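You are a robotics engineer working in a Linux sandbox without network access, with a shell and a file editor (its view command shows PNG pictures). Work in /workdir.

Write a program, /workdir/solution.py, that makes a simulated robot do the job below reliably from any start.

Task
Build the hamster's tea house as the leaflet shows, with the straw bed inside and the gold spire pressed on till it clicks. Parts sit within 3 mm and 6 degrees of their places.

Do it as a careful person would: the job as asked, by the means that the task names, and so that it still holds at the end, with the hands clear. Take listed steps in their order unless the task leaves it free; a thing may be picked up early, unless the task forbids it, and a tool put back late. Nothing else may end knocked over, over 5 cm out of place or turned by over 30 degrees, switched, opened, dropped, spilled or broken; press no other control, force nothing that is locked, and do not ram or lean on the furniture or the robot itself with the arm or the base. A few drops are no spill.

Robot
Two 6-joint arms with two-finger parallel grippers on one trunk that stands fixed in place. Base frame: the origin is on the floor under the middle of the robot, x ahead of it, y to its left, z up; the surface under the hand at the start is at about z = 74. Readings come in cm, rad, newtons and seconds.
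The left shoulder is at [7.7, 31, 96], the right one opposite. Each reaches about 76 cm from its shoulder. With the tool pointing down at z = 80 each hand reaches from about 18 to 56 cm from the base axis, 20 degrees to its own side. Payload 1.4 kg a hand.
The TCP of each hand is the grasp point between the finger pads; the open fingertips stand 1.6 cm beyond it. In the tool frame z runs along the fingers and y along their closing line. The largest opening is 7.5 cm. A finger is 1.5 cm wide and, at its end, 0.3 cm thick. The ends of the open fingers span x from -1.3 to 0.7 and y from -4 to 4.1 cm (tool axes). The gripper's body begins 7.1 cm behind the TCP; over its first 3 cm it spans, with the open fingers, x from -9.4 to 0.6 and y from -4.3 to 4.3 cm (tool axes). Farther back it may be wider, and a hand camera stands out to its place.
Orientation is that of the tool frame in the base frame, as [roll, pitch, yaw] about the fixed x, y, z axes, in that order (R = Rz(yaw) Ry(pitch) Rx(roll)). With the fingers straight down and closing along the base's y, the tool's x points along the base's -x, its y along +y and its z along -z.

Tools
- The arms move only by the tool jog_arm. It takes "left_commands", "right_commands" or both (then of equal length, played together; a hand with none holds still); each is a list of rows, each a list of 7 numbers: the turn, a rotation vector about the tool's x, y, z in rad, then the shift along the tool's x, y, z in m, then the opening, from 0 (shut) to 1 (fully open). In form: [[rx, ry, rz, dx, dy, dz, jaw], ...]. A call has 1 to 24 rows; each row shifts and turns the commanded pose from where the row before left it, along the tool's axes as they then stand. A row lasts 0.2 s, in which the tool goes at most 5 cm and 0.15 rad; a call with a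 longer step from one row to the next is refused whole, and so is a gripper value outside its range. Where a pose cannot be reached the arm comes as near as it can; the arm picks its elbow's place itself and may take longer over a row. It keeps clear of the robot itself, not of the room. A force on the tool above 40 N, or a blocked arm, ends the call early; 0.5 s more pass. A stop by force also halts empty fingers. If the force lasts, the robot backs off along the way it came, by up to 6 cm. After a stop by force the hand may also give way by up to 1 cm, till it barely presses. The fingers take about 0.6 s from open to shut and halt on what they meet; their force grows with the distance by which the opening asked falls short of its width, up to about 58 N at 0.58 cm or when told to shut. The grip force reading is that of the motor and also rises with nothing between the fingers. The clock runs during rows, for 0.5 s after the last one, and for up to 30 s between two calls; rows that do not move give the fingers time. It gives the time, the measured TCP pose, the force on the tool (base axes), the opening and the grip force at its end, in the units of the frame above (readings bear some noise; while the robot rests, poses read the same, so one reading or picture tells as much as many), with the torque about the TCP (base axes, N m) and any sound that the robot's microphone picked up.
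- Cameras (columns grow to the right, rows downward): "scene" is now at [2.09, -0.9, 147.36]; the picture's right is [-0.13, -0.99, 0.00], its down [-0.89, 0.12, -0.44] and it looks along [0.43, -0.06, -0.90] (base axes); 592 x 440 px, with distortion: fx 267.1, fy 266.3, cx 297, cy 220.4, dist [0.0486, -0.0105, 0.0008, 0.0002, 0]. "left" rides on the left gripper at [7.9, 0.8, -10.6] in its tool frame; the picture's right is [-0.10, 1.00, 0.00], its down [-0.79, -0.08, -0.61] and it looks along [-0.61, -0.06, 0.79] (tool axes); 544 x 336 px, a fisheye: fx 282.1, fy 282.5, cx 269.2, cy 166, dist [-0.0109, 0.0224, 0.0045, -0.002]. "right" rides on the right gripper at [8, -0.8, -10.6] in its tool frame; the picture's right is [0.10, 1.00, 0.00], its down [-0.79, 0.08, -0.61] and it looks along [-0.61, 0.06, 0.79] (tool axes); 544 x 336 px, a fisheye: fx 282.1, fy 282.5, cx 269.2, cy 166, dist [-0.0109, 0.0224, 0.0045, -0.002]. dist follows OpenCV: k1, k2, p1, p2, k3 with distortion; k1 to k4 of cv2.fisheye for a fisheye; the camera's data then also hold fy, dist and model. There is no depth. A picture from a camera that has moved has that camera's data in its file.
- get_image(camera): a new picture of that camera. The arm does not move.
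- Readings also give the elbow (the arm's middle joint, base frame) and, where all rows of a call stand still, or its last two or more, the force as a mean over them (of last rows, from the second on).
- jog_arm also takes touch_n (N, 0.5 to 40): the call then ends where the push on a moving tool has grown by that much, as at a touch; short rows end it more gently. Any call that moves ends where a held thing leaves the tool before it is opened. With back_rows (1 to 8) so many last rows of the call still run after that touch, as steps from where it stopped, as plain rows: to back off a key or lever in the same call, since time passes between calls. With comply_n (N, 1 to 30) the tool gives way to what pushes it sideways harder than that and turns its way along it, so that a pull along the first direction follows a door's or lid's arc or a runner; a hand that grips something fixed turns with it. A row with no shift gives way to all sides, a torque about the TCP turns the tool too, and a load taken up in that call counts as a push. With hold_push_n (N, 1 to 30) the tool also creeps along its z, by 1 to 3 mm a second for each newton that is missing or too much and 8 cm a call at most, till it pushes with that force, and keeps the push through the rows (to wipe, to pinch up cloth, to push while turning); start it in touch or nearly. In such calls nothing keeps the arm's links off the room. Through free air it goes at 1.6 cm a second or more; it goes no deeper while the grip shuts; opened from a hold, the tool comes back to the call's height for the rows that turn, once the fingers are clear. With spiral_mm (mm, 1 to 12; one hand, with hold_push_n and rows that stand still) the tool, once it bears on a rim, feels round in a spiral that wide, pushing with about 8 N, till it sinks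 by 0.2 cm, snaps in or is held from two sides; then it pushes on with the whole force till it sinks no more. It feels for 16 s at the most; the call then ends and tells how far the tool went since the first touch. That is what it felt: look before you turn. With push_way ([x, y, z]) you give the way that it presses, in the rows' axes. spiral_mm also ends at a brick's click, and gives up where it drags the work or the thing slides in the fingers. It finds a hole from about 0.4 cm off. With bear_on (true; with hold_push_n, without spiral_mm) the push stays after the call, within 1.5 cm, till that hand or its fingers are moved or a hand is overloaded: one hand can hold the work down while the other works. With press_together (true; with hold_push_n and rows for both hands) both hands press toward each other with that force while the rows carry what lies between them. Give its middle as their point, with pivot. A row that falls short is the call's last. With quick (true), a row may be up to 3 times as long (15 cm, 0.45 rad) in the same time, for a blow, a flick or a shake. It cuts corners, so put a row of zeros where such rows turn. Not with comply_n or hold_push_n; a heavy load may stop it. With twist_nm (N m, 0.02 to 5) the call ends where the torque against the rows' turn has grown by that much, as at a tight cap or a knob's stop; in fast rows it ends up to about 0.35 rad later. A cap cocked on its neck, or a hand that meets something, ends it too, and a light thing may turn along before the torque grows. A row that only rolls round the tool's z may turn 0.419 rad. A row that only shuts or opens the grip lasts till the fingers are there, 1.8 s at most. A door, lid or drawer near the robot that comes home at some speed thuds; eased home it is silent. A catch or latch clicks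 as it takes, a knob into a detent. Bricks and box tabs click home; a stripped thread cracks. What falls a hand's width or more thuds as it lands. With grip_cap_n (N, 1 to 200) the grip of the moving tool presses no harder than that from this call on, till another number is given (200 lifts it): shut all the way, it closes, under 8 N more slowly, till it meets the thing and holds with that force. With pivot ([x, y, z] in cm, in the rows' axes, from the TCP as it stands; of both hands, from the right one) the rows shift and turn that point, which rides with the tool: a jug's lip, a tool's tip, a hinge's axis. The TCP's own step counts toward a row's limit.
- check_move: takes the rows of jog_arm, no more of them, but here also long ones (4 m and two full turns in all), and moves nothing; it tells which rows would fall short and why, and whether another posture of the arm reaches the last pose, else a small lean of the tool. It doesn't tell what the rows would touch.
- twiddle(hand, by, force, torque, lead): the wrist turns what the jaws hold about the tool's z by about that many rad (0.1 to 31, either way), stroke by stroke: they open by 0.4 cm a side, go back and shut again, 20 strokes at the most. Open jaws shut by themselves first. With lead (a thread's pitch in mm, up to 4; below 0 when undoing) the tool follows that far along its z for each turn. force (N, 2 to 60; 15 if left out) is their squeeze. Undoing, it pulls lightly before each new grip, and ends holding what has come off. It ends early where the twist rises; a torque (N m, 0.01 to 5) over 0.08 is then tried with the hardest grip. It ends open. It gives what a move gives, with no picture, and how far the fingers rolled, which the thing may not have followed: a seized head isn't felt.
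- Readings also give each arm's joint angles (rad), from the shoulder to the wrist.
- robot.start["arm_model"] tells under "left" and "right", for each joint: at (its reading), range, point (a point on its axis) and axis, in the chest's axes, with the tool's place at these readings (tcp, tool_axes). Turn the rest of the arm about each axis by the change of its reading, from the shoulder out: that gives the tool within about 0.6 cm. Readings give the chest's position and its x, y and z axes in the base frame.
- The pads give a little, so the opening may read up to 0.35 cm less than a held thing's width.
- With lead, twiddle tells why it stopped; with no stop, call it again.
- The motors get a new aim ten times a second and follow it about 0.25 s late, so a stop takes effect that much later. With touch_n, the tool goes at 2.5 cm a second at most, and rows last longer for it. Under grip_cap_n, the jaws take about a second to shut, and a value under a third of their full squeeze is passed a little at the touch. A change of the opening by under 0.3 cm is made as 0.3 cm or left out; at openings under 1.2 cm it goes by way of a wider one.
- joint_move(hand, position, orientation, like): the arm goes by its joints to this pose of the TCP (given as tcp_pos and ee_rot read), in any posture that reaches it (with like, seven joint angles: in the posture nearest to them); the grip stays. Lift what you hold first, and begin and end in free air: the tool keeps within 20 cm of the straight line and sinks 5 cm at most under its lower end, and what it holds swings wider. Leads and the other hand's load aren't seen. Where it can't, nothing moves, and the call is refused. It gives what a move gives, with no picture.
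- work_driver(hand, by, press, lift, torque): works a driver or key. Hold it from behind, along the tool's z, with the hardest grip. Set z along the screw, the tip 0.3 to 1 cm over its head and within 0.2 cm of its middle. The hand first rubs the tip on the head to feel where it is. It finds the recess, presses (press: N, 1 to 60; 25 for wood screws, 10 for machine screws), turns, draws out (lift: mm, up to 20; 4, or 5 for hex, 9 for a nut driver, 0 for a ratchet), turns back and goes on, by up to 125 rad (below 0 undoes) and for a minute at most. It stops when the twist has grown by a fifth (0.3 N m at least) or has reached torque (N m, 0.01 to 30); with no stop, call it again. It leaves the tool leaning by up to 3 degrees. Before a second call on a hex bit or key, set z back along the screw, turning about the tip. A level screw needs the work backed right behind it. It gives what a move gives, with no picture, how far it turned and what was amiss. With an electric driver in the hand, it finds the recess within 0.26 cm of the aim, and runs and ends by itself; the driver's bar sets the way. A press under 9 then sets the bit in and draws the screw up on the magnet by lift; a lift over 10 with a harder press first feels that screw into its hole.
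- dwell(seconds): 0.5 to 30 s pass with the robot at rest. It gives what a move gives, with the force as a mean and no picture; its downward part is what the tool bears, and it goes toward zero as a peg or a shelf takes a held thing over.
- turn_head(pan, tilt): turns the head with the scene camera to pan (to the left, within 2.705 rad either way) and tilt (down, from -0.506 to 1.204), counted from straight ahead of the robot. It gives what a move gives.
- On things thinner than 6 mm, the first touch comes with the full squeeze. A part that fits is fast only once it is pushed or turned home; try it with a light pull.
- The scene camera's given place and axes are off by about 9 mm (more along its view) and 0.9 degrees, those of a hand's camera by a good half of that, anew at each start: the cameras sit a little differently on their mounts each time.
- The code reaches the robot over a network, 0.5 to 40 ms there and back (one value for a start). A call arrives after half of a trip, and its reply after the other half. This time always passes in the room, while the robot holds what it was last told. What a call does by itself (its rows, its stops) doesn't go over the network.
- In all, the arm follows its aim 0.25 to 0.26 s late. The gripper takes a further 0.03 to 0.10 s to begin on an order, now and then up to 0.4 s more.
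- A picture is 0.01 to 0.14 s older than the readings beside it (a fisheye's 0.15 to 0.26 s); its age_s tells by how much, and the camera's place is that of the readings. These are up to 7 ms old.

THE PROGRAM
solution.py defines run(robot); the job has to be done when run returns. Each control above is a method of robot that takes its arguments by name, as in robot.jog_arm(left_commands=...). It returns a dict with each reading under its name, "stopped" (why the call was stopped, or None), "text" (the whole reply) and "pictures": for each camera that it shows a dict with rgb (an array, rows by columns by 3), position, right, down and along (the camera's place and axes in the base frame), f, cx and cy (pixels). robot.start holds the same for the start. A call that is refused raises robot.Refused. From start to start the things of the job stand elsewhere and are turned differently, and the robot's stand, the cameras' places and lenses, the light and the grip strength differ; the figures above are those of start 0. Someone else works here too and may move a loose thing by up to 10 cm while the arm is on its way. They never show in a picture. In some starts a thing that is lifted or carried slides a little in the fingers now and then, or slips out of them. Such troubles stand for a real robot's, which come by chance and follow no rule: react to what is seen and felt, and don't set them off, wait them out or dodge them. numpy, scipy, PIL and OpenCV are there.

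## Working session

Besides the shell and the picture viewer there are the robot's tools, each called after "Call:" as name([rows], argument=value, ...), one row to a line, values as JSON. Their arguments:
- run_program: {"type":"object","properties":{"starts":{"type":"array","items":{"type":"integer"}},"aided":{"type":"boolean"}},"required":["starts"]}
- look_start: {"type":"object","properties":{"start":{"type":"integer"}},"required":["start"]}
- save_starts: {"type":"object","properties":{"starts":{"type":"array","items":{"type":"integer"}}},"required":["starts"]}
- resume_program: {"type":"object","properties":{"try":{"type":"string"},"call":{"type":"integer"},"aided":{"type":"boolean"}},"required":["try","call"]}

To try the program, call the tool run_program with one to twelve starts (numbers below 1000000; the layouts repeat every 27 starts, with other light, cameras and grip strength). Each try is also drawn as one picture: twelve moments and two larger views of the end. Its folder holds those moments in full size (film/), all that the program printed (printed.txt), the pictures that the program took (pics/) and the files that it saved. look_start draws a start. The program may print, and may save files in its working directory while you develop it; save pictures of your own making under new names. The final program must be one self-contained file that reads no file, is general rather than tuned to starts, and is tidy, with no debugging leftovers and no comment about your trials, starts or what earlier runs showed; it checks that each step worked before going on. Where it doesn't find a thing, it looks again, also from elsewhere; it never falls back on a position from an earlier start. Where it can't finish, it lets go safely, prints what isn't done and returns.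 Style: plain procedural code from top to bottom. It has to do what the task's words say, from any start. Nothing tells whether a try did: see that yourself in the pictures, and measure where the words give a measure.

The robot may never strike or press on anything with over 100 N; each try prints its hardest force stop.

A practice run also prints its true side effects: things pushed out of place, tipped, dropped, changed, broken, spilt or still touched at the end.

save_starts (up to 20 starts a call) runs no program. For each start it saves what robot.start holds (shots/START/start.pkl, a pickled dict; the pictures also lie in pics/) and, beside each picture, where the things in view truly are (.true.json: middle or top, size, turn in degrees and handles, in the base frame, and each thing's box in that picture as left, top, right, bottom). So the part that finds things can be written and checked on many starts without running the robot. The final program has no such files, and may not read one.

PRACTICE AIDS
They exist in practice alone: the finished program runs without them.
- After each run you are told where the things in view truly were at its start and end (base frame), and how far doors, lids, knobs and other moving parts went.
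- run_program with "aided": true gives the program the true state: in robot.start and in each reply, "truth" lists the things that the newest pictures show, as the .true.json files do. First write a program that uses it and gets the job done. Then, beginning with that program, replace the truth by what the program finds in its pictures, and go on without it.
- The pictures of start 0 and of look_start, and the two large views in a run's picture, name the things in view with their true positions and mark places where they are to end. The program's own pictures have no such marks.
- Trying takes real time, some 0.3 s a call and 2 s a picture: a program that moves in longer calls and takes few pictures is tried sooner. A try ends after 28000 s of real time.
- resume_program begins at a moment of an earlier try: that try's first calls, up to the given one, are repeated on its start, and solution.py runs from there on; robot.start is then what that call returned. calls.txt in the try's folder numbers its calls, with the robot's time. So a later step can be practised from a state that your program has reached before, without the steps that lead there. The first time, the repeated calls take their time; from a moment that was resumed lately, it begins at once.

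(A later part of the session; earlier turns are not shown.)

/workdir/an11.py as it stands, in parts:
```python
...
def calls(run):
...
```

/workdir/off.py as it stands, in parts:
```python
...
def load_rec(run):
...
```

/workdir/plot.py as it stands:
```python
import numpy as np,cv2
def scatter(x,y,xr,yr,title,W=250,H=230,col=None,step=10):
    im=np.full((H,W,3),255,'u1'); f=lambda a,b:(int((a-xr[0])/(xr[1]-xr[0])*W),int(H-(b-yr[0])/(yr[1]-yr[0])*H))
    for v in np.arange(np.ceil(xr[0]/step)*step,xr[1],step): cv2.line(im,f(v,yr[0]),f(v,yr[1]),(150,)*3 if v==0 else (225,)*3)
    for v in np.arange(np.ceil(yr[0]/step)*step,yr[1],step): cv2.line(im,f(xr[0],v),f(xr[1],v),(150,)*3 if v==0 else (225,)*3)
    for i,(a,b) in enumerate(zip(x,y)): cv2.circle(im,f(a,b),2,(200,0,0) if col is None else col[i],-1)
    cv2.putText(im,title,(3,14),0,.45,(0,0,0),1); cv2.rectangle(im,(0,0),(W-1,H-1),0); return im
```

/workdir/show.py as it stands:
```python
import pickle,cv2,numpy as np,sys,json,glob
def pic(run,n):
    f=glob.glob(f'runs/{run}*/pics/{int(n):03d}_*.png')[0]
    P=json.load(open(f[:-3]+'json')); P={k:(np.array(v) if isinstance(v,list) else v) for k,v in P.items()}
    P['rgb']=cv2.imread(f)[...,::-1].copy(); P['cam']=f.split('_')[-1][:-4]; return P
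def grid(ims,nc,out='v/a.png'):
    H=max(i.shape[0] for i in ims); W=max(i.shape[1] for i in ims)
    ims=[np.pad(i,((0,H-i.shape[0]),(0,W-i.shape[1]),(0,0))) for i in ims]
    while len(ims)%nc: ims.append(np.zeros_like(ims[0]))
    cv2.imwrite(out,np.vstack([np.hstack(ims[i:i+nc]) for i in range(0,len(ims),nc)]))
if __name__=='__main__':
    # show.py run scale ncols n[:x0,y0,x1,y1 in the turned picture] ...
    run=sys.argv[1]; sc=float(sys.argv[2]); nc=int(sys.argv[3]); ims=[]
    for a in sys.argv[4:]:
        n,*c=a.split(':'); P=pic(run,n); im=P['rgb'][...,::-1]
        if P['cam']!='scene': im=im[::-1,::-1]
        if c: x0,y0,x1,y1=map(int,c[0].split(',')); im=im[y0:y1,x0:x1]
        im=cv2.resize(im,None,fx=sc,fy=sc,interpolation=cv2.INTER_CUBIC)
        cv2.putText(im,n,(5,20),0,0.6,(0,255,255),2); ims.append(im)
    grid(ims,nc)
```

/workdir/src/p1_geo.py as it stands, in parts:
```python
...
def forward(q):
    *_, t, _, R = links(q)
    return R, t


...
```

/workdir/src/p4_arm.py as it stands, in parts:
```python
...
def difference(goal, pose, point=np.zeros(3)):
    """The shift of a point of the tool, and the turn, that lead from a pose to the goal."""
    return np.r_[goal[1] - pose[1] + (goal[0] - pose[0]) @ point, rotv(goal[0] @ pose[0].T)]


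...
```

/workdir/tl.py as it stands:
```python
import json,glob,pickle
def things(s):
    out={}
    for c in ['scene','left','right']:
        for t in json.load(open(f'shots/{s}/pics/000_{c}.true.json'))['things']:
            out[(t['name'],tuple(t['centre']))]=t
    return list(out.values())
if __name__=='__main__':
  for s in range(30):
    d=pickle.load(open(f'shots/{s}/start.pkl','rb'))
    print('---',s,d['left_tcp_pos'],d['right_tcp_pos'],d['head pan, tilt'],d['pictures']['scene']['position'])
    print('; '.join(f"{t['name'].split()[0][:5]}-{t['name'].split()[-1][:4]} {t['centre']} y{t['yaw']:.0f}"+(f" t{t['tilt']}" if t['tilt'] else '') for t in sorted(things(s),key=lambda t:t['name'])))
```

```bash
cd /workdir; cat src/p7_pick.py src/p8_place.py src/p9_job.py src/dev.py x2.py last.py build.py
```

```text
# ---------------------------------------------------------------- picking up

def spot(view, part):
    """Takes a part's place from a picture, if it shows there."""
    before = part['R'], part['t']
    if find_in(view, part) > 0.4:
        return True
    part['R'], part['t'] = before
    return False


def recheck(arm, part):
    """Looks at a part from the hand over it. Tells whether it is to be seen."""
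    if part['fixed']:
        return look([arm], part, leeway((0.08, 0.15, 0.03), (1, 3, 2)), part['t'] + 0.5 * Z)[1] > 0.35
    views, share = look([arm], part, resting_spread(part, 0.3, 4), middle_of(part))
    if part.get('seen') and share > 0.55:
        return True
    part['seen'] = spot(views[0], part)
    return part['seen']


def approach(part, seats):
    """Brings a hand over the part and looks, till the part lies as the grip was planned for."""
    for _ in range(5):
        plan = plan_grip(S['arms'], part, seats)
        if plan is None:
            raise Trouble('there is no way to grip the ' + part['kind']['name'])
        arm, before = plan['arm'], chain(world(part), plan['hold'])
        log('plan', arm['name'], plan['cost'], 'open', plan['opening'], 'lean', degrees_between(before[0][:, 2], -Z), show(before))  #D
        travel(arm, lifted(before, 4))
        set_jaws(arm, plan['opening'])
        if not recheck(arm, part):
            raise Trouble('the %s is not where it was' % part['kind']['name'])
        pose = nearest_turn(part, plan['hold'], before)
        moved = difference(pose, before, FINGER_END * Z)
        if np.linalg.norm(moved[:3]) < 0.7 and np.linalg.norm(moved[3:]) < 0.12:
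            return plan
    raise Trouble('the %s does not lie still' % part['kind']['name'])


def nearest_turn(part, hold, pose):
    """Renames the part's like sides so that the hold comes nearest to a pose of the tool. Gives the hold's pose."""
    turns = part['kind']['turns']
    part['R'] = max((part['R'] @ rz(2 * np.pi * k / turns) for k in range(turns)), key=lambda R: np.trace(R @ hold[0] @ pose[0].T))
    return chain(world(part), hold)


def in_hand(part):
    """How a held part may have shifted between the pads, and round which point."""
    return leeway((0.2, 0.04, 0.2), (0.8, 4, 3 if part['kind'] is TOP_ROOF else 0.8)), Z


def holding(arm):
    return -0.45 < arm['gap'] - arm['width'] < 0.25 and arm['gap'] > 0.12


def grasp(part, plan):
    """Goes down on the part and shuts the fingers, which square it up between them."""
    arm, goal = plan['arm'], chain(world(part), plan['hold'])
    glide(arm, lifted(goal, 0.5), 1.0)
    trim(arm, goal, FINGER_END * Z, (0.1, 0.12, 1.5, 1.5), 12)
    log('grasp miss', difference(goal, world(arm['tool']), FINGER_END * Z))  #D
    arm['width'] = plan['width']
    set_jaws(arm, 0, grip_cap_n=20 if part['kind'] is BED else 35)
    log('gap', arm['gap'], 'force', S['reply'][arm['name'] + '_grip_force'])  #D
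    if not holding(arm):
        raise Trouble('the fingers have missed the ' + part['kind']['name'])
    attach(part, arm['tool'])
    point = part['R'] @ plan['point'] + part['t']
    part['R'] = rotm(np.cross(part['R'] @ plan['hold'][0][:, 1], Y)) @ part['R']
    part['t'] = point * [1, 0, 1] - part['R'] @ plan['point']
    arm['held'], part['fixed'] = part, False


def pick(part, seats):
    plan = approach(part, seats)
    arm = plan['arm']
    grasp(part, plan)
    glide(arm, lifted(world(arm['tool']), 3.5), 0.5)
    if not holding(arm):
        raise Trouble('the %s has not come up with the hand' % part['kind']['name'])
    return arm, plan['seat']
# ---------------------------------------------------------------- putting in place

SHOULDER = np.eye(6)[1]


def over(arm, seat, height=0.0):
    """The tool's pose that has the held part at this height over the seat."""
    return chain(lifted(seat, height), undo((arm['held']['R'], arm['held']['t'])))


def lead_point(arm):
    """The point of the held part that meets the seat first, in the tool's frame."""
    return arm['held']['R'] @ arm['held']['kind']['entry'] + arm['held']['t']


def watch(arm, seat):
    """Brings the other hand to where its camera sees the held part go into the seat, across the holder's own view."""
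    part, watcher = arm['held'], other(arm)
    sort, here = part['kind'], world(arm['tool'])
    poses = [over(arm, seat, height) for height in (0, sort['depth'] + 2.5)]
    entry = seat[1] + sort['entry'] + sort['depth'] * Z
    points = entry + np.array([[x, y, z] for x in (-1, 1) for y in (-1, 1) for z in (0.3, 1.5)]) * [sort['span'], sort['span'], 1]
    hand = [piece for piece in arm['fingers'] + arm['body']]
    pose = viewpoint(watcher, points, obstacles(part) + hand, (24, 28, 33, 39), (35, 25, 45, 55),
                     entry - world(arm['eye'])[1], [joints_for(arm, pose)[0] for pose in poses])
    log('watch', pose and show(pose))  #D
    if pose is None:
        return [arm]
    travel(watcher, pose)
    return [arm, watcher]


def line_up(arm, arms, seat):
    """Brings the held part just over its seat, as the cameras see it, on the arc by which the shoulder will lower it."""
    part = arm['held']
    sort = part['kind']
    slack = np.array([0.06, 0.2, 1.0, np.clip(4 / sort['span'], 0.6, 2)])
    for turn in range(6):
        q, point = joints_for(arm, over(arm, seat, sort['depth'] - 0.05))[0], lead_point(arm)
        rate = difference(tool_pose(arm, q + 1e-3 * SHOULDER), tool_pose(arm, q), point)[2] * 1e3
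        goal = tool_pose(arm, q + 0.5 / rate * SHOULDER)
        log('line up', turn, difference(goal, world(arm['tool']), point) * [1, 1, 1, 57, 57, 57])  #D
        if turn == 0:
            glide(arm, lifted(goal, 0.3), 0.8)
        elif not joint_step(arm, goal, point, 1.5 * slack).any():
            return
        trim(arm, goal, point, slack * [1, 1, 1.3, 1] if turn else slack * [1.6, 1, 0.7, 1])
        look(arms, part, in_hand(part)[0] * 0.4, Z, 6)


def lower(arm, seat):
    """Lets the held part down into its seat with a light push. Gives the height at which it has come to rest."""
    sort, point = arm['held']['kind'], lead_point(arm)
    stalled, least = 0, np.inf
    while stalled < 6:
        height = -difference(over(arm, seat), world(arm['tool']), point)[2]
        stalled, least = stalled + 1 if height > least - 0.04 else 0, min(least, height)
        log('  lower', height, difference(over(arm, seat), world(arm['tool']), point) * [1, 1, 1, 57, 57, 57], 'F', S['reply'][arm['name'] + '_contact_force'])  #D
        if height < 0.06:
            break
        entering = height > sort['depth'] - 0.3
        goal = over(arm, seat, max(height - (0.35 if height > sort['depth'] - 0.8 or height < 1 else 0.8), -0.15))
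        step = joint_step(arm, goal, point, (0.4, 0.1, 3, 3) if entering else (0.15, 0.1, 1.5, 1.5))
        nudge(arm, step * SHOULDER if entering else step, 2.0)
    return height


def let_go(arm):
    """Opens the fingers and takes the hand straight up."""
    part = arm['held']
    rest(arm)
    attach(part, None)
    arm['held'] = None
    set_jaws(arm, arm['width'] + 1.2)
    glide(arm, lifted(world(arm['tool']), 4), 0.8)


def place(arm, seat):
    part = arm['held']
    sort = part['kind']
    travel(arm, over(arm, seat, sort['depth'] + 2.5))
    arms = watch(arm, seat)
    look(arms, part, *in_hand(part))
    line_up(arm, arms, seat)
    height = lower(arm, seat)
    look(arms, part, in_hand(part)[0] * 0.4, Z, 6)
    log('lowered', height, difference(seat, world(part)) * [1, 1, 1, 57, 57, 57])  #D
    let_go(arm)
    part['R'], part['t'] = seat
    look(arms, part, leeway(0.15, 2), seat[1])
    log('placed', difference(seat, world(part)) * [1, 1, 1, 57, 57, 57])  #D
    part['fixed'] = True
# ---------------------------------------------------------------- the job

def new_part(sort, at=None):
    """A part in its holder, or one that has yet to be found."""
    part = dict(node(t=(0, 0, -50) if at is None else at, model=sort['model']), kind=sort, fixed=at is not None)
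    S['things'].append(part)
    return part


def set_board(board):
    """Takes the board's pose in the robot's frame into each arm's faults."""
    R, t = undo(board)
    for arm in S['arms']:
        arm['fault'][0], arm['fault'][6:9] = rotv(R)[2], R @ arm['foot'] + t - arm['foot']
    S['room'] = [node(model=TABLE), node(model=ROOM), node(R, t, PLATFORM)]
    take_readings(S['reply'])


def set_up(robot):
    S.update(robot=robot, reply=robot.start, heard='', gain={}, scene=node(),
             arms=[new_arm(robot.start, 'left', 1), new_arm(robot.start, 'right', -1)],
             things=[dict(node(model=model), fixed=True) for model in (board_model(), floor_model())])
    S['parts'] = dict(
        bed=[new_part(BED)], posts=[new_part(POST, at) for at in POST_HOLDERS],
        paper=[new_part(LONG_WALL, PAPER_HOLDER)], doorway=[new_part(LONG_WALL, DOOR_HOLDER)],
        windows=[new_part(SHORT_WALL, at) for at in WINDOW_HOLDERS], railings=[new_part(RAIL, at) for at in RAIL_HOLDERS],
        wide_roof=[new_part(WIDE_ROOF)], storey=[new_part(STOREY)], top_roof=[new_part(TOP_ROOF)], spire=[new_part(SPIRE)])
    set_board((np.eye(3), np.array([45, 0, MAT_HEIGHT])))


def park(arm):
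    travel(arm, parked(arm))


def survey():
    """Finds the board, tells the hands where they are, and notes where the loose parts lie."""
    first = [make_view(S['robot'].start['pictures'][arm['name']], arm['name'], arm['eye']) for arm in S['arms']]
    for arm in S['arms']:
        anchor(arm)
        set_jaws(arm, 7.5)
        if not follow(arm, paced(straight(arm, world(arm['tool']), parked(arm)), 3.5)):
            raise Trouble('the %s arm was stopped' % arm['name'])
    for pan, tilt in ((0, 1.05), (0.3, 0.9), (-0.3, 0.9), (0, 0.7)):
        S['robot'].turn_head(pan=pan, tilt=tilt)
        S['robot'].dwell(seconds=0.5)
        board = find_board(S['robot'].get_image(camera='scene')['pictures']['scene'])
        if board is not None:
            break
    else:
        raise Trouble('the mat with the kit is not to be seen')
    set_board(board)
    view = scene_view()
    for name in ('wide_roof', 'top_roof', 'storey', 'bed', 'spire'):
        spot(view, S['parts'][name][0])
    snap([view], outline(view, sights(), S['things'], 3), 'scene')  #D
    for arm, start_view in zip(S['arms'], first):
        travel(arm, viewpoint(arm, np.array([[0, 4 * arm['side'], DECK]]), [], (32, 35), (70, 60, 50)))
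        rest(arm, 3)
        calibrate(arm, [start_view, take_view(arm['name'], arm['eye'])])
        if look([arm])[0][0]['share'] < 0.3:
            raise Trouble('the %s hand does not recognise the board' % arm['name'])
        park(arm)


def seats_at(sort, pose):
    return [chain(pose, (rz(2 * np.pi * k / sort['turns']), np.zeros(3))) for k in range(sort['turns'])]


def steps():
    """The leaflet's steps: a part, what it goes on (the floor if nothing is named) and its pose on that."""
    parts = S['parts']
    todo = [(parts['bed'][0], None, 0, (MIDDLE, 0, DECK))]
    todo += [(post, None, 0, (x, y, DECK)) for post, (x, y) in zip(parts['posts'], [(BACK, -SIDE), (FRONT, -SIDE), (BACK, SIDE), (FRONT, SIDE)])]
    todo += [(parts['paper'][0], None, 0, (BACK, 0, DECK))]
    todo += [(wall, None, np.pi / 2, (MIDDLE, y, DECK)) for wall, y in zip(parts['windows'], (-SIDE, SIDE))]
    todo += [(parts['doorway'][0], None, 0, (FRONT, 0, DECK))]
    todo += [(rail, None, 0, (VERANDA, y, 0.2)) for rail, y in zip(parts['railings'], (5, -5))]
    todo += [(parts['wide_roof'][0], None, 0, (MIDDLE, 0, DECK + 7.2)), (parts['storey'][0], parts['wide_roof'][0], 0, (0, 0, 1.2)),
             (parts['top_roof'][0], parts['storey'][0], 0, (0, 0, 2.8)), (parts['spire'][0], parts['top_roof'][0], 0, (0, 0, 4.2))]
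    return todo


def install(part, base, yaw, at):
    seat = chain(world(base or node()), (rz(yaw), np.array(at, float)))
    place(*pick(part, seats_at(part['kind'], seat)))


def run(robot):
    cv2.setNumThreads(1)
    set_up(robot)
    survey()
    for step in steps():
        install(*step)
# ---- development aids (never in the final file)
import time, pickle, io, base64, os, traceback
np.set_printoptions(precision=2, suppress=True, linewidth=200)
DEV = dict(n=0, rec=[], t=0, t0=time.time(), cpu0=time.process_time(), out=None, snaps=True, dir='.')
def log(*a):
    if DEV['out'] is None: DEV['out'] = open(os.path.join(DEV['dir'], 'log.txt'), 'w')
    DEV['out'].write('[%d] ' % DEV['n'] + ' '.join('%.2f' % x if isinstance(x, (float, np.floating)) else str(x) for x in a) + '\n'); DEV['out'].flush()
def _names():
    out = {}
    for k, v in globals().items():
        if k.isupper() and k not in ('S', 'DEV'):
                out[k] = v
                if 'model' in v: out[k + '.model'] = v['model']
            elif isinstance(v, list) and v and isinstance(v[0], dict):
                for i, w in enumerate(v): out['%s.%d' % (k, i)] = w
    return out
def dumps(x):
    ids = {id(v): k for k, v in _names().items()}
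    class P(pickle.Pickler):
        def persistent_id(s, o): return ids.get(id(o))
    b = io.BytesIO(); P(b).dump(x); return b.getvalue()
def loads(b):
    names = _names()
    class U(pickle.Unpickler):
        def persistent_load(s, k): return names[k]
    return U(io.BytesIO(b)).load()
def slim(r):
    r = {k: v for k, v in r.items() if k not in ('arm_model',)}
    r['pictures'] = {c: {k: v for k, v in p.items() if k != 'rgb'} for c, p in (r.get('pictures') or {}).items()}
    return r
def checkpoint(label):
    log('=====', label, 'robot t', DEV['t'], 'real', time.time() - DEV['t0'], 'cpu', time.process_time() - DEV['cpu0'])
    if DEV['snaps']:
        st = {k: v for k, v in S.items() if k not in ('robot', 'views')}; st['reply'] = slim(st['reply'])
        open(os.path.join(DEV['dir'], 'ck_%04d.pkl' % DEV['n']), 'wb').write(dumps(st))
        flush()
def flush():
    if DEV['rec']: pickle.dump(DEV['rec'], open(os.path.join(DEV['dir'], 'rec.pkl'), 'wb'))
class Recorder:
    def __init__(s, robot):
        s.r = robot; s.start = robot.start; s.Refused = robot.Refused
        DEV['rec'].append((DEV['n'], 'start', {}, slim(robot.start)))
    def __getattr__(s, name):
        def call(**k):
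            DEV['n'] += 1
            try: r = getattr(s.r, name)(**k)
            except s.Refused as e:
                DEV['rec'].append((DEV['n'], name, k, str(e))); log('REFUSED', name, e); raise
            DEV['rec'].append((DEV['n'], name, k, slim(r))); DEV['t'] = r.get('t', DEV['t'])
            if r.get('truth'): DEV['truth'] = r['truth']
            return r
        return call
def overlay(view, lines, job=0, sc=2):
    im = cv2.resize(np.clip(view['rgb'], 0, 255).astype('u1')[..., ::-1], None, fx=sc, fy=sc, interpolation=cv2.INTER_CUBIC)
    if lines is not None:
        for i in np.flatnonzero(lines['job'] == job) if 'job' in lines else range(len(lines['pixel'])):
            p = (lines['pixel'][i] + .5) * sc - .5
            c = (255, 255, 0) if 'met' not in lines else (0, 255, 0) if lines['met'][i] else (255, 0, 255) if lines['clear'][i] else (255, 100, 0)
            cv2.circle(im, (int(round(p[0] * 16)), int(round(p[1] * 16))), 14, c, -1, cv2.LINE_AA, 4)
    return im[::-1, ::-1].copy() if view['lens']['model'] == 'fisheye' else im
def snap(views, lines, label=''):
    if DEV['snaps']:
        for j, v in enumerate(views):
            cv2.imwrite(os.path.join(DEV['dir'], 'o_%04d_%s%d.jpg' % (DEV['n'], label, j)), overlay(v, lines, j), [1, 80])
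def show(pose):
    return 't %s r %s' % (pose[1].round(2), np.degrees(rotv(pose[0])).round(1))
def run(robot):
    robot = Recorder(robot); cv2.setNumThreads(1)
    try:
        if DEV.get('resume'):
            S.update(loads(base64.b64decode(DEV['resume']))); S['robot'] = robot
        else:
            set_up(robot); survey(); S['next'] = 0
        for k, step in list(enumerate(steps()))[S['next']:LAST]:
            S['next'] = k; checkpoint('step %d %s' % (k, step[0]['kind']['name']))
            install(*step)
        S['next'] = LAST
    except Exception: log(traceback.format_exc()); print(traceback.format_exc()[-400:])
    checkpoint('end'); flush()
LAST = 14
"""build.py [final] | [resume RUN CALL] [extra files]: makes solution.py from src/"""
import glob,sys,re,base64
def source(final=False,extra=()):
    out=[]
    for f in sorted(glob.glob('/workdir/src/p*.py')):
        s=open(f).read()
        if final: s=''.join(l for l in s.splitlines(True) if not l.rstrip().endswith('#D'))
        out.append(s.rstrip('\n')+'\n\n\n')
        if not final and 'p1_' in f: out.append(open('/workdir/src/dev.py').read()+'\n\n')
    for f in extra: out.append(open(f).read()+'\n\n')
    return ''.join(out).rstrip('\n')+'\n'
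if __name__=='__main__':
    a=sys.argv[1:]
    if a[:1]==['final']: s=source(True)
    elif a[:1]==['resume']:
        ck=glob.glob('runs/%s*/ck_%04d.pkl'%(a[1],int(a[2])))[0]
        s=source(False,a[3:])+"\nDEV['resume'] = %r; DEV['n'] = %d\n"%(base64.b64encode(open(ck,'rb').read()),int(a[2]))
    else: s=source(False,a)
    open('solution.py','w').write(s); compile(s,'solution.py','exec'); print(len(s.splitlines()),'lines')
```

```bash
cd /workdir; cat off.py ed.py lg.sh ov.py b3.py t3.py
```

```text
import sys,pickle,glob,json,time
import build
exec(compile(build.source(),'sol','exec'))
from show import grid
cv2.setNumThreads(1)
DEV['dir']='/workdir/v'; DEV['snaps']=False
class Start:
    class Refused(Exception): pass
    def __init__(s,n): s.start=pickle.load(open(f'shots/{n}/start.pkl','rb'))
from tl import things as truth_things
def floor_of(s):
    T=truth_things(s)
    for t in T:
        if 'floor' in t['name']: return t['centre'][:2]
    for t in T:
        if 'doorway' in t['name']: return [round(t['centre'][0]+.8,1),round(t['centre'][1]-21.5,1)]
    for t in T:
        if 'paper' in t['name']: return [round(t['centre'][0]-5.2,1),round(t['centre'][1]-30,1)]
    p=[t['centre'] for t in T if 'railing' in t['name']]
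    return [round(max(c[0] for c in p)+2.5,1),round(p[0][1]+32.5,1)]
NAMES=dict(bed='straw',wide_roof='wide',storey='storey',top_roof='pointed',spire='spire')
def true_of(s,key):
    F=np.r_[floor_of(s),75.7]
    for t in truth_things(s):
        if NAMES[key] in t['name']: return np.array(t['centre'])-F,t['yaw'],t['tilt']
class Diverged(Exception): pass
def rundir(run): return glob.glob(f'/workdir/runs/{run}*')[0]
def load_rec(run):
    d=rundir(run); rec=pickle.load(open(d+'/rec.pkl','rb'))
    files=sorted(glob.glob(d+'/pics/*.png'),key=lambda f:int(f.split('/')[-1].split('_')[0]))
    first=[f for f in files if f.split('/')[-1].startswith('000_')]; rest_=[f for f in files if f not in first]; k=0
    for n,name,kw,r in rec:
        if isinstance(r,dict):
            for c,p in r['pictures'].items():
                if name=='start': p['file']=([f for f in first if c in f.split('/')[-1]] or [None])[0]
                elif k<len(rest_):
                    while k<len(rest_)-1 and not (c in rest_[k].split('/')[-1] and np.allclose(json.load(open(rest_[k][:-3]+'json'))['position'],p['position'])): k+=1
                    p['file']=rest_[k]; k+=1
    return {n:(name,kw,r) for n,name,kw,r in rec}
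def with_rgb(r):
    r=dict(r); r['pictures']={c:dict(p,rgb=cv2.imread(p['file'])[...,::-1].copy()) for c,p in r['pictures'].items() if p.get('file')}; return r
class Replay:
    class Refused(Exception): pass
    def __init__(s,run,n=0):
        s.rec=load_rec(run); s.start=with_rgb(s.rec[min(s.rec)][2]); DEV['n']=n
    def __getattr__(s,name):
        def call(**k):
            DEV['n']+=1
            if DEV['n'] not in s.rec or s.rec[DEV['n']][0]!=name: raise Diverged(DEV['n'],name)
            r=s.rec[DEV['n']][2]
            if isinstance(r,str): raise s.Refused(r)
            return with_rgb(r)
        return call
def restore(run,n):
    S.clear(); S.update(loads(open(rundir(run)+'/ck_%04d.pkl'%n,'rb').read())); S['robot']=Replay(run,n); return S['robot']
def view_at(n):
    """the picture of call n on the present state's camera"""
    r=with_rgb(S['robot'].rec[n][2]); c,p=list(r['pictures'].items())[0]
    return make_view(p,c,S['scene'] if c=='scene' else S['arms'][c=='right']['eye'])
import types
def replay(run,n,stop,fn):
    """replays fn from checkpoint n; gives (views,lines) of the snap at call `stop`"""
    restore(run,n); got={}
    class Done(Exception): pass
    def sn(views,lines,label=''):
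        if DEV['n']>=stop: got.update(views=views,lines=lines); raise Done
    g=globals(); old=g['snap']; g['snap']=sn
    try: fn()
    except Done: pass
    g['snap']=old
    return got['views'],got['lines']
def wire(im,view,things,sc,col=(0,255,255)):
    for th in things:
        R,t=world(th); m=th['model']
        for a,b in m['points'][m['edges']]:
            p=(project(view,np.linspace(a,b,6)@R.T+t)+.5)*sc-.5
            if view['lens']['model']=='fisheye': p=np.array(im.shape[1::-1])-1-p
            cv2.polylines(im,[np.round(p*16).astype('i4')],False,col,1,cv2.LINE_AA,4)
    return im
def nextstep(): install(*steps()[S['next']])
def pts(make,g): return np.vstack([c for c,_ in make(g)])
def bundle(G,jobs,free,keys,reach=4,sig=.3,spacing=3):
    allth={id(t):t for j in jobs for t in j[1]}.values()
    L=gather(jobs,free,reach,spacing); cols=np.zeros((len(L['job']),len(keys))); cache={}
    for j,(v,things,wanted) in enumerate(jobs):
        for k,th in enumerate(things):
            m=(L['job']==j)&(L['number']==k)
            if not m.any() or 'make' not in th: continue
            if id(th['make']) not in cache:
                p0=pts(th['make'],G); cache[id(th['make'])]=[(pts(th['make'],{**G,key:G[key]+.01})-p0)/.01 for key in keys]
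            e=th['model']['edges'][L['edge'][m]]; s=L['share'][m][:,None]; R=world(th)[0]
            for c,d in enumerate(cache[id(th['make'])]):
                if not d.any(): continue
                D=(d[e[:,0]]*(1-s)+d[e[:,1]]*s)@R.T
                cols[m,c]=((project(v,L['point'][m]+1e-3*D)-L['pixel'][m])*L['normal'][m]).sum(1)*1e3*sig
    L['slopes']=np.hstack([L['slopes'],cols])
    start=np.concatenate([t['step'] for t in free]+[np.zeros(len(keys))])
    step,firm=settle(L,start,np.zeros_like(start),(reach/2,reach/3,reach/3,reach/4))
    for k,t in enumerate(free): set_step(t,(start+step)[6*k:6*k+6])
    sd=np.sqrt(np.diag(np.linalg.inv(firm)))[6*len(free):]*sig
    for c,key in enumerate(keys): G[key]+=step[6*len(free)+c]*sig
    remake(G,allth)
    print('met',L['met'][L['clear']].mean().round(3),'rms',L['miss'][L['met']].std().round(3),' '.join('%s=%.2f(%.2f)'%(k,G[k],e) for k,e in zip(keys,sd)))
    return L
def remake(G,things):
    sh={}
    for th in things:
        if 'make' in th:
            if id(th['make']) not in sh: sh[id(th['make'])]=shape(th['make'](G))
            th['model']=sh[id(th['make'])]
def edit(name):
    import glob
    return E(glob.glob('/workdir/src/%s*.py'%name)[0])
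class E:
    def __init__(s,p): s.p=p; s.s=open(p).read()
    def sub(s,a,b):
        assert s.s.count(a)==1,(s.s.count(a),a); s.s=s.s.replace(a,b); return s.save()
    def span(s,a,b,new):
        i=s.s.index(a); j=s.s.index(b,i+1) if b else len(s.s); s.s=s.s[:i]+new+s.s[j:]; return s.save()
    def func(s,name,new):
        import re
        m=re.search(r'^def %s\(.*?(?=^\S|\Z)'%name,s.s,re.S|re.M) if False else None
        i=s.s.index('def %s('%name); lines=s.s[i:].split('\n'); k=1
        while k<len(lines) and (lines[k]=='' or lines[k][0]==' '): k+=1
        s.s=s.s[:i]+(new.strip('\n')+'\n\n\n' if new else '')+'\n'.join(lines[k:]); return s.save()
    def save(s): open(s.p,'w').write(s.s); return s
#!/bin/bash
# lg.sh RUN from to [exclude pattern]
awk -F'[][]' -v a=$2 -v b=$3 '/^\[[0-9]+\]/{on=($2+0>=a && $2+0<=b)} on' runs/$1*/log.txt | grep -v "guess\|  camera\|${4:-  miss}" | sed 's/np.float64//g; s/array//g; s/  */ /g; s/\[ /[/g; s/ \]/]/g; s/[(),]//g' | cut -c1-${5:-170}
# ov.py RUN scale ncols name[:x0,y0,x1,y1] ...   (names are prefixes after o_; coordinates in the 2x overlay)
import sys,glob,cv2
from show import grid
run=sys.argv[1]; sc=float(sys.argv[2]); ims=[]
for a in sys.argv[4:]:
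    n,*c=a.split(':'); num,*rest=n.split('_')
    d=run if '/' in run else glob.glob(f'runs/{run}*')[0]
    for f in sorted(glob.glob(f"{d}/o_{int(num):04d}_{'_'.join(rest)}*.jpg")):
        im=cv2.imread(f)
        if c: x0,y0,x1,y1=map(int,c[0].split(',')); im=im[y0:y1,x0:x1]
        im=cv2.resize(im,None,fx=sc,fy=sc,interpolation=cv2.INTER_AREA if sc<1 else cv2.INTER_CUBIC)
        cv2.putText(im,f.split('o_')[-1][:-4],(5,20),0,0.6,(0,255,255),2); ims.append(im)
grid(ims,int(sys.argv[3]))
from off import *
G=dict(end=1.55,t0=.12,f0=.7,b0=-.7,t1=.68,f1=.7,b1=-3.3,b2=-5.8,t3=1.95,f3=.87,b3=-9.0,z3=-4.93)
def maker(side):
    def make(g):
        k=(3-1.41)/(-g['z3']-1.41)
        lv=[(g['f0'],g['b0'],g['t0'],g['end']),(g['f1'],g['b1'],g['t1'],-1.41),(g['f1']+k*(g['f3']-g['f1']),g['b2'],g['t1']+k*(g['t3']-g['t1']),-3),(g['f3'],g['b3'],g['t3'],g['z3'])]
        sec=[[[x,0,z],[b,0,z],[x,side*t,z],[b,side*t/2,z]] for x,b,t,z in lv]
        return [(np.array(a+b),HAND) for a,b in zip(sec,sec[1:])]
    return make
M=[maker(-1),maker(1)]; jobs=[];free=[]
for s in range(0,40):
    r=Start(s); set_up(r)
    for arm in S['arms']:
        v=make_view(r.start['pictures'][arm['name']],arm['name'],arm['eye']); m=v['maps']; v['maps']={HAND:m[HAND].copy()}
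        for f,mk in zip(arm['fingers'],M): f['make']=mk
        remake(G,arm['fingers']); calibrate(arm,[v]); jobs.append((v,arm['fingers']+arm['body'],arm['fingers'])); free.append(arm['eye'])
def rep():
    D=np.array([e['prior'][3]@e['step'] for e in free])*[1,1,1,57,57,57]
    for k in(0,1): print('mean',D[k::2].mean(0),'sd',D[k::2].std(0))
rep()
for i in range(4): L=bundle(G,jobs,free,list(G),5 if i<2 else 3,spacing=6)
rep()
grid([overlay(jobs[j][0],L,j)[:450,150:950] for j in (0,1,2,3)],2)
from off import *
for s in map(int,sys.argv[1:]):
    r=Start(s); set_up(r); t0=time.time()
    b=find_board(r.start['pictures']['scene'])
    if b is None: print(s,'no board'); continue
    set_board(b); out='%2d board err %s yaw %.1f %.1fs'%(s,b[1][:2]-floor_of(s),np.degrees(rotv(b[0])[2]),time.time()-t0)
    v=make_view(r.start['pictures']['scene'],'scene',S['scene'])
    for k in('wide_roof','top_roof','storey','bed','spire'):
        p=S['parts'][k][0]; t0=time.time(); m=find_in(v,p); T=true_of(s,k)
        e=np.linalg.norm((middle_of(p)-T[0])[:2]) if T else -1
        out+=' | %s %.2f e%.1f t%d/%s %.0fs'%(k[:4],m,e,degrees_between(p['R'][:,2],Z),T and T[2],time.time()-t0)
    print(out,flush=True)
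    cv2.imwrite(f'v/s{s}.png',overlay(v,outline(v,sights(),S['things'],3)))
```

View /workdir/start0/pics/000_scene.png

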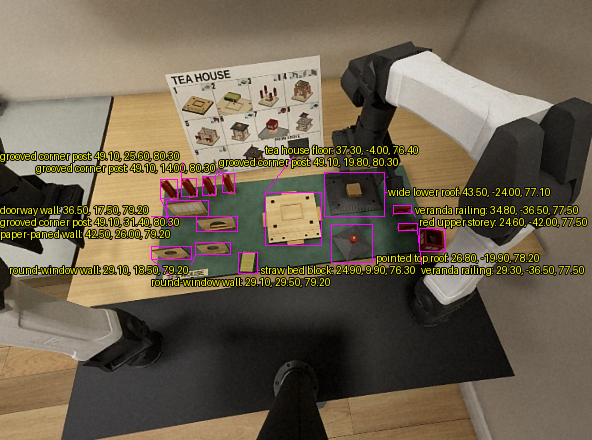

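```bash
cd /workdir; grep "=====" runs/014_start1/log.txt; ls runs/014_start1 | head -100 | tr '\n' ' '; ./lg.sh 014_start1 60 150 "  miss" 200 | head -90
```

```text
[22] ===== step 0 bed robot t 39.00 real 37.73 cpu 6.45
[82] ===== step 1 post robot t 118.30 real 143.58 cpu 21.79
[131] ===== step 2 post robot t 182.70 real 226.22 cpu 28.03
[170] ===== step 3 post robot t 231.50 real 295.13 cpu 35.57
[216] ===== step 4 post robot t 288.70 real 399.60 cpu 43.73
[257] ===== step 5 wall robot t 342.30 real 488.53 cpu 53.38
[311] ===== step 6 wall robot t 413.40 real 615.86 cpu 61.84
[365] ===== step 7 wall robot t 485.70 real 750.50 cpu 71.00
[421] ===== step 8 wall robot t 556.90 real 910.20 cpu 82.24
[489] ===== step 9 railing robot t 640.90 real 1110.23 cpu 92.82
[543] ===== step 10 railing robot t 718.40 real 1220.82 cpu 106.41
[578] ===== step 11 wide roof robot t 782.50 real 1322.47 cpu 122.74
[586] ===== end robot t 801.50 real 1345.34 cpu 130.34
calls.txt ck_0022.pkl ck_0082.pkl ck_0131.pkl ck_0170.pkl ck_0216.pkl ck_0257.pkl ck_0311.pkl ck_0365.pkl ck_0421.pkl ck_0489.pkl ck_0543.pkl ck_0578.pkl ck_0586.pkl film film.png log.txt o_0010_scene0.jpg o_0013_mount0.jpg o_0013_mount1.jpg o_0015_0.jpg o_0019_mount0.jpg o_0019_mount1.jpg o_0021_0.jpg o_0026_0.jpg o_0030_0.jpg o_0040_0.jpg o_0040_1.jpg o_0047_0.jpg o_0047_1.jpg o_0051_0.jpg o_0051_1.jpg o_0057_0.jpg o_0057_1.jpg o_0063_0.jpg o_0063_1.jpg o_0076_0.jpg o_0076_1.jpg o_0082_0.jpg o_0082_1.jpg o_0087_0.jpg o_0099_0.jpg o_0099_1.jpg o_0108_0.jpg o_0108_1.jpg o_0113_0.jpg o_0113_1.jpg o_0125_0.jpg o_0125_1.jpg o_0131_0.jpg o_0131_1.jpg o_0135_0.jpg o_0146_0.jpg o_0146_1.jpg o_0151_0.jpg o_0151_1.jpg o_0156_0.jpg o_0156_1.jpg o_0164_0.jpg o_0164_1.jpg o_0170_0.jpg o_0170_1.jpg o_0174_0.jpg o_0183_0.jpg o_0183_1.jpg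 o_0190_0.jpg o_0190_1.jpg o_0194_0.jpg o_0194_1.jpg o_0210_0.jpg o_0210_1.jpg o_0216_0.jpg o_0216_1.jpg o_0220_0.jpg o_0230_0.jpg o_0230_1.jpg o_0235_0.jpg o_0235_1.jpg o_0242_0.jpg o_0242_1.jpg o_0251_0.jpg o_0251_1.jpg o_0257_0.jpg o_0257_1.jpg o_0261_0.jpg o_0271_0.jpg o_0271_1.jpg o_0278_0.jpg o_0278_1.jpg o_0283_0.jpg o_0283_1.jpg o_0305_0.jpg o_0305_1.jpg o_0311_0.jpg o_0311_1.jpg o_0315_0.jpg o_0327_0.jpg o_0327_1.jpg o_0332_0.jpg o_0332_1.jpg [63] look ['left' 0.99 [0.07 -0.  0.17 -0.04 -0.19 0.03] 'right' 0.84 [0.01 0.  0.03 -0.  -0.06 -0.01]]
[63] part bed 0.54 [-0. -0. 0. -0.01 0.31 -0.04] t [1.74 -0.04 2.02] r [-1. -0.7 0.2]
[63] line up 4 [-0.04 -0.04 -0.07 0.72 0.11 -0.15]
[63] lower 0.82 [-0.24 0.04 -0.82 0.95 0.71 -0.16] F [0.5 -0.6 -1.3]
[64] lower 0.81 [-0.2 0.02 -0.81 0.9 0.59 -0.16] F [0.4 -0.1 1.4]
[65] lower 0.70 [-0.12 -0.01 -0.7 0.82 0.38 -0.16] F [-2.0 0.6 1.8]
[66] lower 0.67 [-0.14 -0. -0.67 0.83 0.42 -0.16] F [-0.8 0.8 1.3]
[67] lower 0.48 [-0.08 -0.03 -0.48 0.75 0.2 -0.19] F [-1.4 -0.3 2.3]
[68] lower 0.30 [-0.01 -0.05 -0.3 0.68 0.02 -0.2] F [-1.5 0.1 2.6]
[69] lower 0.17 [0.05 -0.06 -0.17 0.67 -0.19 -0.18] F [-3.3 0.9 3.1]
[70] lower 0.13 [0.1 -0.04 -0.13 0.78 -0.33 -0.15] F [-2.6 1.4 4.8]
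[71] lower 0.11 [0.11 -0.04 -0.11 0.77 -0.34 -0.15] F [-1.9 0.6 4.7]
[72] lower 0.13 [0.09 -0.01 -0.13 0.89 -0.3 -0.13] F [-2.8 1.9 4.4]
[73] lower 0.05 [0.19 -0.03 -0.05 0.85 -0.53 -0.09] F [-2.6 0.6 4.7]
[76] look ['left' 0.97 [0.06 0.01 -0.07 -0.01 -0.07 0.04] 'right' 0.84 [0.02 0.  0.05 0.07 -0.08 -0.02]]
[76] part bed 0.57 [-0. -0. -0. -0.02 0.2 -0.05] t [1.38 0.03 1.2] r [-1.1 0.5 0.2]
[76] lowered 0.05 [0.12 -0.03 0. 1.07 -0.51 -0.16]
[79] left follow 6 dq [0. 16. -9. 11. -0. 0.] t [1.34 1.95 6.91]
[82] look ['left' 0.99 [0.11 -0.03 0.23 -0.14 -0.24 0.01] 'right' 0.87 [0.03 0.02 0.04 -0.03 -0.01 0.02]]
[82] part bed 0.67 [-0.07 0.04 -0.02 -0. 1.45 -0.24] t [1.43 0.04 1.18] r [-0. 1.5 -0.2]
[82] placed [0.07 -0.04 0.02 0. -1.45 0.24]
[82] ===== step 1 post robot t 118.30 real 143.58 cpu 21.79
[82] plan left 0.35 open 4.00 lean 30.00 t [11.78 18. 6.44] r [0. 150. 0.]
[84] left follow 24 dq [-2. 2. -2. 3. -5. 11.] t [11.72 17.79 10.38]
[87] look ['left' 0.81 [0.26 0.1  0.16 -0.44 -0.09 0.08]]
[87] part post 0.69 [0.02 -0. -0.01 -0.09 0.11 -0.05] t [11.82 17.99 0.99] r [-0.1 0.1 -0.]
[88] left follow 5 dq [3. -6. -7. 6. -1. -2.] t [11.98 18.1 7.38]
[91] grasp miss [0.04 0.06 -0.03 0.01 -0.01 0.01]
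[92] gap 1.76 force 31.30
[93] left follow 7 dq [0. 8. 7. -9. -0. 0.] t [11.67 17.99 9.43]
[94] right follow 15 dq [-1. -6. 12. -6. 0. -7.] t [-16.77 -46.22 23.15]
[95] left follow 13 dq [3. -12. 25. -15. -8. -12.] t [5.56 -5.21 10.12]
[95] watch t [0.87 -27.56 16.25] r [-86.7 113. 33.9]
[96] right follow 17 dq [-1. 4. 2. -3. -6. 0.] t [0.88 -27.68 16.04]
[99] look ['left' 0.93 [-0.24 -0.07 -0.37 0.59 0.14 -0.39] 'right' 0.76 [-0.14 0.03 0.04 1.08 0.26 -0.19]]
[99] part post 0.56 [-0.45 -0.01 -0.24 -0.57 -0.42 0.27] t [5.69 -5.28 4.76] r [1.1 -0.2 -0.8]
[99] line up 0 [0.14 -0.26 -2.11 -1.46 -0.18 0.83]
[100] left follow 3 dq [-3. -0. -13. 14. -2. 2.] t [5.38 -5.63 8.32]
[108] look ['left' 0.93 [0.22 0.35 -0.08 0.15 0.1  0.37] 'right' 0.77 [0.03 -0.01 0.06 0.02 -0.04 -0.04]]
[108] part post 0.52 [-0.01 -0. 0.01 -0.02 0.01 0.02] t [5.98 -5.03 2.53] r [0.1 -0.6 0.5]
[108] line up 1 [-0.16 -0.49 0.12 -0.49 0.22 -0.5]
[113] look ['left' 0.93 [0.  -0.04 0.11 -0.08 -0.03 -0.01] 'right' 0.77 [0.01 -0.03 -0.  -0.09 0.04 -0.05]]
[113] part post 0.51 [0. 0. -0.01 -0. -0.01 0.01] t [5.74 -5.5 2.46] r [-0.9 -0. -0.2]
[113] line up 2 [0.09 -0. 0.19 0.57 -0.36 0.18]
[113] lower 1.26 [-0.04 0.12 -1.26 0.93 0.04 0.17] F [3.6 -3.1 0.0]
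[114] lower 1.10 [0.09 -0.01 -1.1 0.7 -0.19 0.22] F [1.8 -1.4 1.7]
[115] lower 1.02 [0.14 -0.05 -1.02 0.63 -0.27 0.22] F [1.7 -1.3 2.1]
[116] lower 1.01 [0.18 -0.09 -1.01 0.56 -0.35 0.22] F [-2.7 2.9 1.8]
[117] lower 0.98 [0.21 -0.11 -0.98 0.52 -0.4 0.2] F [-2.6 1.2 2.8]
[118] lower 0.96 [0.22 -0.12 -0.96 0.49 -0.43 0.2] F [-2.0 3.2 3.3]
[119] lower 0.96 [0.22 -0.12 -0.96 0.49 -0.43 0.21] F [-4.4 4.9 2.9]
[120] lower 0.95 [0.22 -0.13 -0.95 0.48 -0.43 0.21] F [-4.0 4.3 3.4]
[121] lower 0.95 [0.22 -0.13 -0.95 0.48 -0.44 0.21] F [-4.8 2.4 3.7]
[125] look ['left' 0.91 [0.06 -0.06 0.09 -0.18 -0.14 0.02] 'right' 0.77 [0.03 0.  0.04 -0.02 -0.07 -0.02]]
[125] part post 0.49 [-0. -0. -0. 0.01 -0.19 -0.01] t [5.57 -5.35 2.21] r [-0.7 0.1 -0.2]
[125] lowered 0.95 [0.13 -0.05 -1.01 0.67 -0.12 0.19]
[128] left follow 6 dq [0. 19. -21. 13. -0. 0.] t [5.29 -5.3 10.84]
[131] look ['left' 0.95 [0.04 -0.02 0.15 -0.1  -0.19 0.02] 'right' 0.73 [0.  0.02 0.02 -0.01 0.05 0.01]]
[131] part post 0.06 [0.03 0.02 -0.01 -0.3 -1.2 -0.12] t [5.73 -5.38 1.19] r [-0.3 -1.2 -0.1]
[131] placed [-0.03 -0.02 0.01 0.3 1.2 0.12]
[131] ===== step 2 post robot t 182.70 real 226.22 cpu 28.03
[131] plan left -0.37 open 4.00 lean 15.00 t [11.79 23.8 6.45] r [0. 165. 0.]
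[132] left follow 15 dq [-3. 1. 6. -9. -2. 8.] t [11.83 23.59 10.25]
[135] look ['left' 0.82 [-0.15 -0.04 0.02 -0.25 0.28 0.16]]
[135] part post 0.75 [0. -0.01 -0. -0.04 0.08 -0.15] t [11.8 23.79 1.] r [-0. 0.1 -0.2]
[136] left follow 4 dq [-2. -3. -2. 1. 4. 3.] t [11.86 23.76 7.13]
[139] grasp miss [0.06 0.06 -0.01 0. -0.01 -0.]
[140] gap 1.73 force 32.30
[141] left follow 7 dq [-0. 8. 10. -3. -0. 0.] t [11.47 23.78 9.32]
[142] left follow 15 dq [2. 7. 12. -10. -2. -11.] t [-2.83 -5.21 9.51]
[142] watch t [-6.81 -24.85 19.96] r [-92.4 120.5 27.1]
[143] right follow 6 dq [-5. 4. -6. 8. 0. 4.] t [-6.79 -25. 20.]
[146] look ['left' 0.9 [-0.24 -0.22 -0.09 0.22 -0.33 -0.49] 'right' 0.69 [-0.12 0.1  -0.02 -0.12 -0.13 0.11]]
[146] part post 0.51 [0.01 -0. 0.03 -0.83 -0.03 0.29] t [-3.04 -5.32 3.97] r [1.5 0.1 -1.1]
[146] line up 0 [0.49 -0.24 -1.32 -1.96 -0.52 1.13]
[147] left follow 2 dq [-4. 6. 1. -0. -2. 1.] t [-2.91 -5.58 8.13]
```

```bash
cd /workdir; cat runs/014_start0/log.txt | grep -v "guess\|  camera\|  miss" | tail -32 | cut -c1-220; cat an11.py | head -30
```

```text
[13] mount left 0.89 [ 0.43  0.15 -0.38 -0.01  0.01  0.01]
[15] look [('left', np.float64(0.88), array([ 1.19,  1.11, -0.21,  4.55,  0.36,  0.86]))]
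[16] left follow 16 dq [-3. -4.  1.  5.  2. -3.] t [-11.41  48.2   24.11]
[17] right follow 15 dq [-1. -7.  7. -2. 10. -7.] t [-2.39 -6.73 20.4 ]
[19] mount right 0.82 [ 0.4  -0.12 -0.71  0.    0.   -0.  ]
[21] look [('right', np.float64(0.85), array([ 0.52,  0.11, -0.06,  0.01, -0.03, -1.2 ]))]
[22] right follow 15 dq [-0.  4.  1. -5. -9.  7.] t [-11.49 -41.25  23.22]
[22] ===== step 0 bed robot t 39.90 real 39.28 cpu 6.91
[22] plan left 0.31 open 7.50 lean 7.50 t [-12.39  14.14   2.24] r [133.5 113.   -8.8]
[23] left follow 20 dq [ 4.  6. -6.  2.  0.  4.] t [-12.26  14.15   6.2 ]
[26] look [('left', np.float64(0.91), array([ 0.62,  0.57, -0.43,  0.83,  1.17,  0.2 ]))]
[26]   part bed 0.79 [ 0.01 -0.11 -0.03  2.35 -0.23 -1.32] t [-12.4   13.89  -0.03] r [ 1.8 -1.8 79.2]
[26] find bed 0.77 t [-12.41  13.91  -0.03] r [ 2.3 -1.9 78.9]
[27] STOP left None ["left hand out of reach, approached as far as the arm can: row 3 (row 3: the arm would meet the robot's body; short by 1.0 cm and 0.017 rad)"]
[28] Traceback (most recent call last):
  File "solution.py", line 1625, in run
    install(*step)
    ~~~~~~~^^^^^^^
  File "solution.py", line 1605, in install
    place(*pick(part, seats_at(part['kind'], seat)))
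           ~~~~^^^^^^^^^^^^^^^^^^^^^^^^^^^^^^^^^^^^
  File "solution.py", line 1420, in pick
    grasp(part, plan)
    ~~~~~^^^^^^^^^^^^
  File "solution.py", line 1402, in grasp
    glide(arm, lifted(goal, 0.5), 1.0)
    ~~~~~^^^^^^^^^^^^^^^^^^^^^^^^^^^^^
  File "solution.py", line 943, in glide
    raise Trouble('the arm was stopped')
<run_path>.Trouble: the arm was stopped

[28] ===== end robot t 54.00 real 53.28 cpu 11.26
from off import *
from plot import *
def calls(run):
    rec=pickle.load(open(rundir(run)+'/rec.pkl','rb')); out=[]; foot=dict(left=np.array([6,30,96.]),right=np.array([6,-30,96.])); aim={}; last=None
    mq=lambda r,h:inverse(read_pose(r,h)[0],read_pose(r,h)[1]-foot[h])[0]
    for n,name,k,r in rec:
        if not isinstance(r,dict): continue
        if name=='joint_move': aim[k['hand']]=(Rotation.from_euler('xyz',k['orientation']).as_matrix(),np.array(k['position'])-foot[k['hand']])
        if name=='jog_arm':
            for h in foot:
                if h+'_commands' in k:
                    R,t=aim[h]; Q=[]
                    for row in k[h+'_commands']: t=t+R@np.array(row[3:6])*100; R=R@rotm(row[:3]); Q.append(inverse(R,t)[0])
                    aim[h]=R,t; out.append(dict(n=n,h=h,Q=np.array(Q),m0=mq(last,h),m1=mq(r,h),dt=r['t']-last['t'],F=np.array(r[h+'_contact_force']),r=r))
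                elif h in aim: out.append(dict(n=n,h=h,Q=inverse(*aim[h])[0][None],m0=mq(last,h),m1=mq(r,h),dt=r['t']-last['t'],idle=True))
        if 'left_tcp_pos' in r: last=r
    return out
if __name__=='__main__':
  ims=[]
  for run in('014_start1','014_start5'):
    C=calls(run); 
    for sel in ('idle','neutral'):
      for j in range(6):
        if sel=='idle':
            c=[x for x in C if x.get('idle') and np.abs(x['m1']-x['m0']).max()<.05]
            ims.append(scatter([(x['Q'][-1,j]-x['m0'][j])*1e3 for x in c],[(x['m1'][j]-x['m0'][j])*1e3 for x in c],(-25,25),(-6,6),f'idle J{j+1}',step=2 if 0 else 5))
        else:
            c=[x for x in C if not x.get('idle') and x['h']=='left' and np.abs(x['Q'][:,j]-x['m0'][j]).max()<.001]
            ims.append(scatter([x['n']/20 for x in c],[(x['m1'][j]-x['m0'][j])*1e3 for x in c],(0,30),(-6,6),f'neutral J{j+1}',step=5,col=[(0,0,255) if np.abs(x['m1']-x['m0'])[1:3].max()>.002 else (200,0,0) for x in c]))
  grid(ims,6)
```

```bash
cd /workdir; cat > t7.py <<'E'
from off import *
rec=load_rec('014_start0')
for n,(name,kw,r) in rec.items():
    if isinstance(r,dict) and 'robot\'s body' in r.get('text',''):
        print(n,name); print(r['text'][:1500]); break
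E
python3 t7.py; python3 -c "
import cv2
im=cv2.imread('/workdir/runs/014_start5/film.png'); print(im.shape)"; ls runs/014_start5/film
```

```text
27 jog_arm
t: 53.2
left_tcp_pos: [24.07, 8.86, 80.0]
left_ee_rot: [3.14, 0.183, 1.372]
left_contact_force: [1.9, 1.5, 2.9]
left_wrist_torque: [0.01, 0.09, -0.04]
left_finger_gap: 7.5
left_grip_force: 0.0
left_joint angles: [0.901, 0.271, 0.0, 2.276, 0.475, 1.433, -0.86]
left_elbow: [11.6, 22.9, 121.4]
left hand out of reach, approached as far as the arm can: row 3 (row 3: the arm would meet the robot's body; short by 1.0 cm and 0.017 rad)
right_tcp_pos: [25.84, -45.19, 98.94]
right_ee_rot: [-3.135, -0.004, -3.124]
right_contact_force: [0.1, 0.1, -0.6]
right_wrist_torque: [-0.04, 0.05, -0.02]
right_finger_gap: 7.5
right_grip_force: 0.0
right_joint angles: [-0.552, 0.049, 0.0, 1.738, 1.353, 1.58, -0.571]
right_elbow: [8.81, -31.71, 122.4]
left joints allow a turn about the tool's z of: [0.0, -3.142]
chest position: [0.01, -0.03, 95.99]
chest axes: [[1.0, 0.0, 0.0], [0.0, 1.0, 0.0], [0.0, 0.0, 1.0]]
head pan, tilt: [0.0, 1.051]
(1000, 1280, 3)
00_0s.png
01_30s.png
02_61s.png
03_97s.png
04_140s.png
05_193s.png
06_244s.png
07_341s.png
08_474s.png
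09_629s.png
10_700s.png
11_809s.png
```

```bash
cd /workdir; cat > an12.py <<'E'
from an11 import *
def jac(q):
    p=forward(q); return np.array([difference(forward(q+1e-5*a),p) for a in np.eye(6)]).T*1e5
D=[];T=[]
for run in('014_start1','014_start5'):
    for c in calls(run):
        if c.get('idle'): continue
        r=c['r']; J=jac(c['m1']); J[:3]/=100
        if r['stopped']: continue
        D.append(c['Q'][-1]-c['m1']); T.append(J.T@np.r_[r[c['h']+'_contact_force'],r[c['h']+'_wrist_torque']])
D=np.array(D);T=np.array(T)
ims=[]
for j in range(6):
    k=np.polyfit(D[:,j],T[:,j],1); print(j,k,np.std(T[:,j]-np.polyval(k,D[:,j])))
    ims.append(scatter(D[:,j]*1e3,T[:,j]*(10 if j<3 else 80),(-60,60),(-40,40),f'J{j+1}',step=10))
grid(ims,3)
E
python3 an12.py
```

```text
0 [-12.51  -0.01] 0.25916140799853943
1 [-15.17  -0.07] 0.5973026251726091
2 [-61.78   0.02] 0.8269300908940508
3 [-7.53  0.12] 0.7240778601392052
4 [-3.88 -0.01] 0.11203766005339273
5 [-4.04  0.  ] 0.09894870347522243
```

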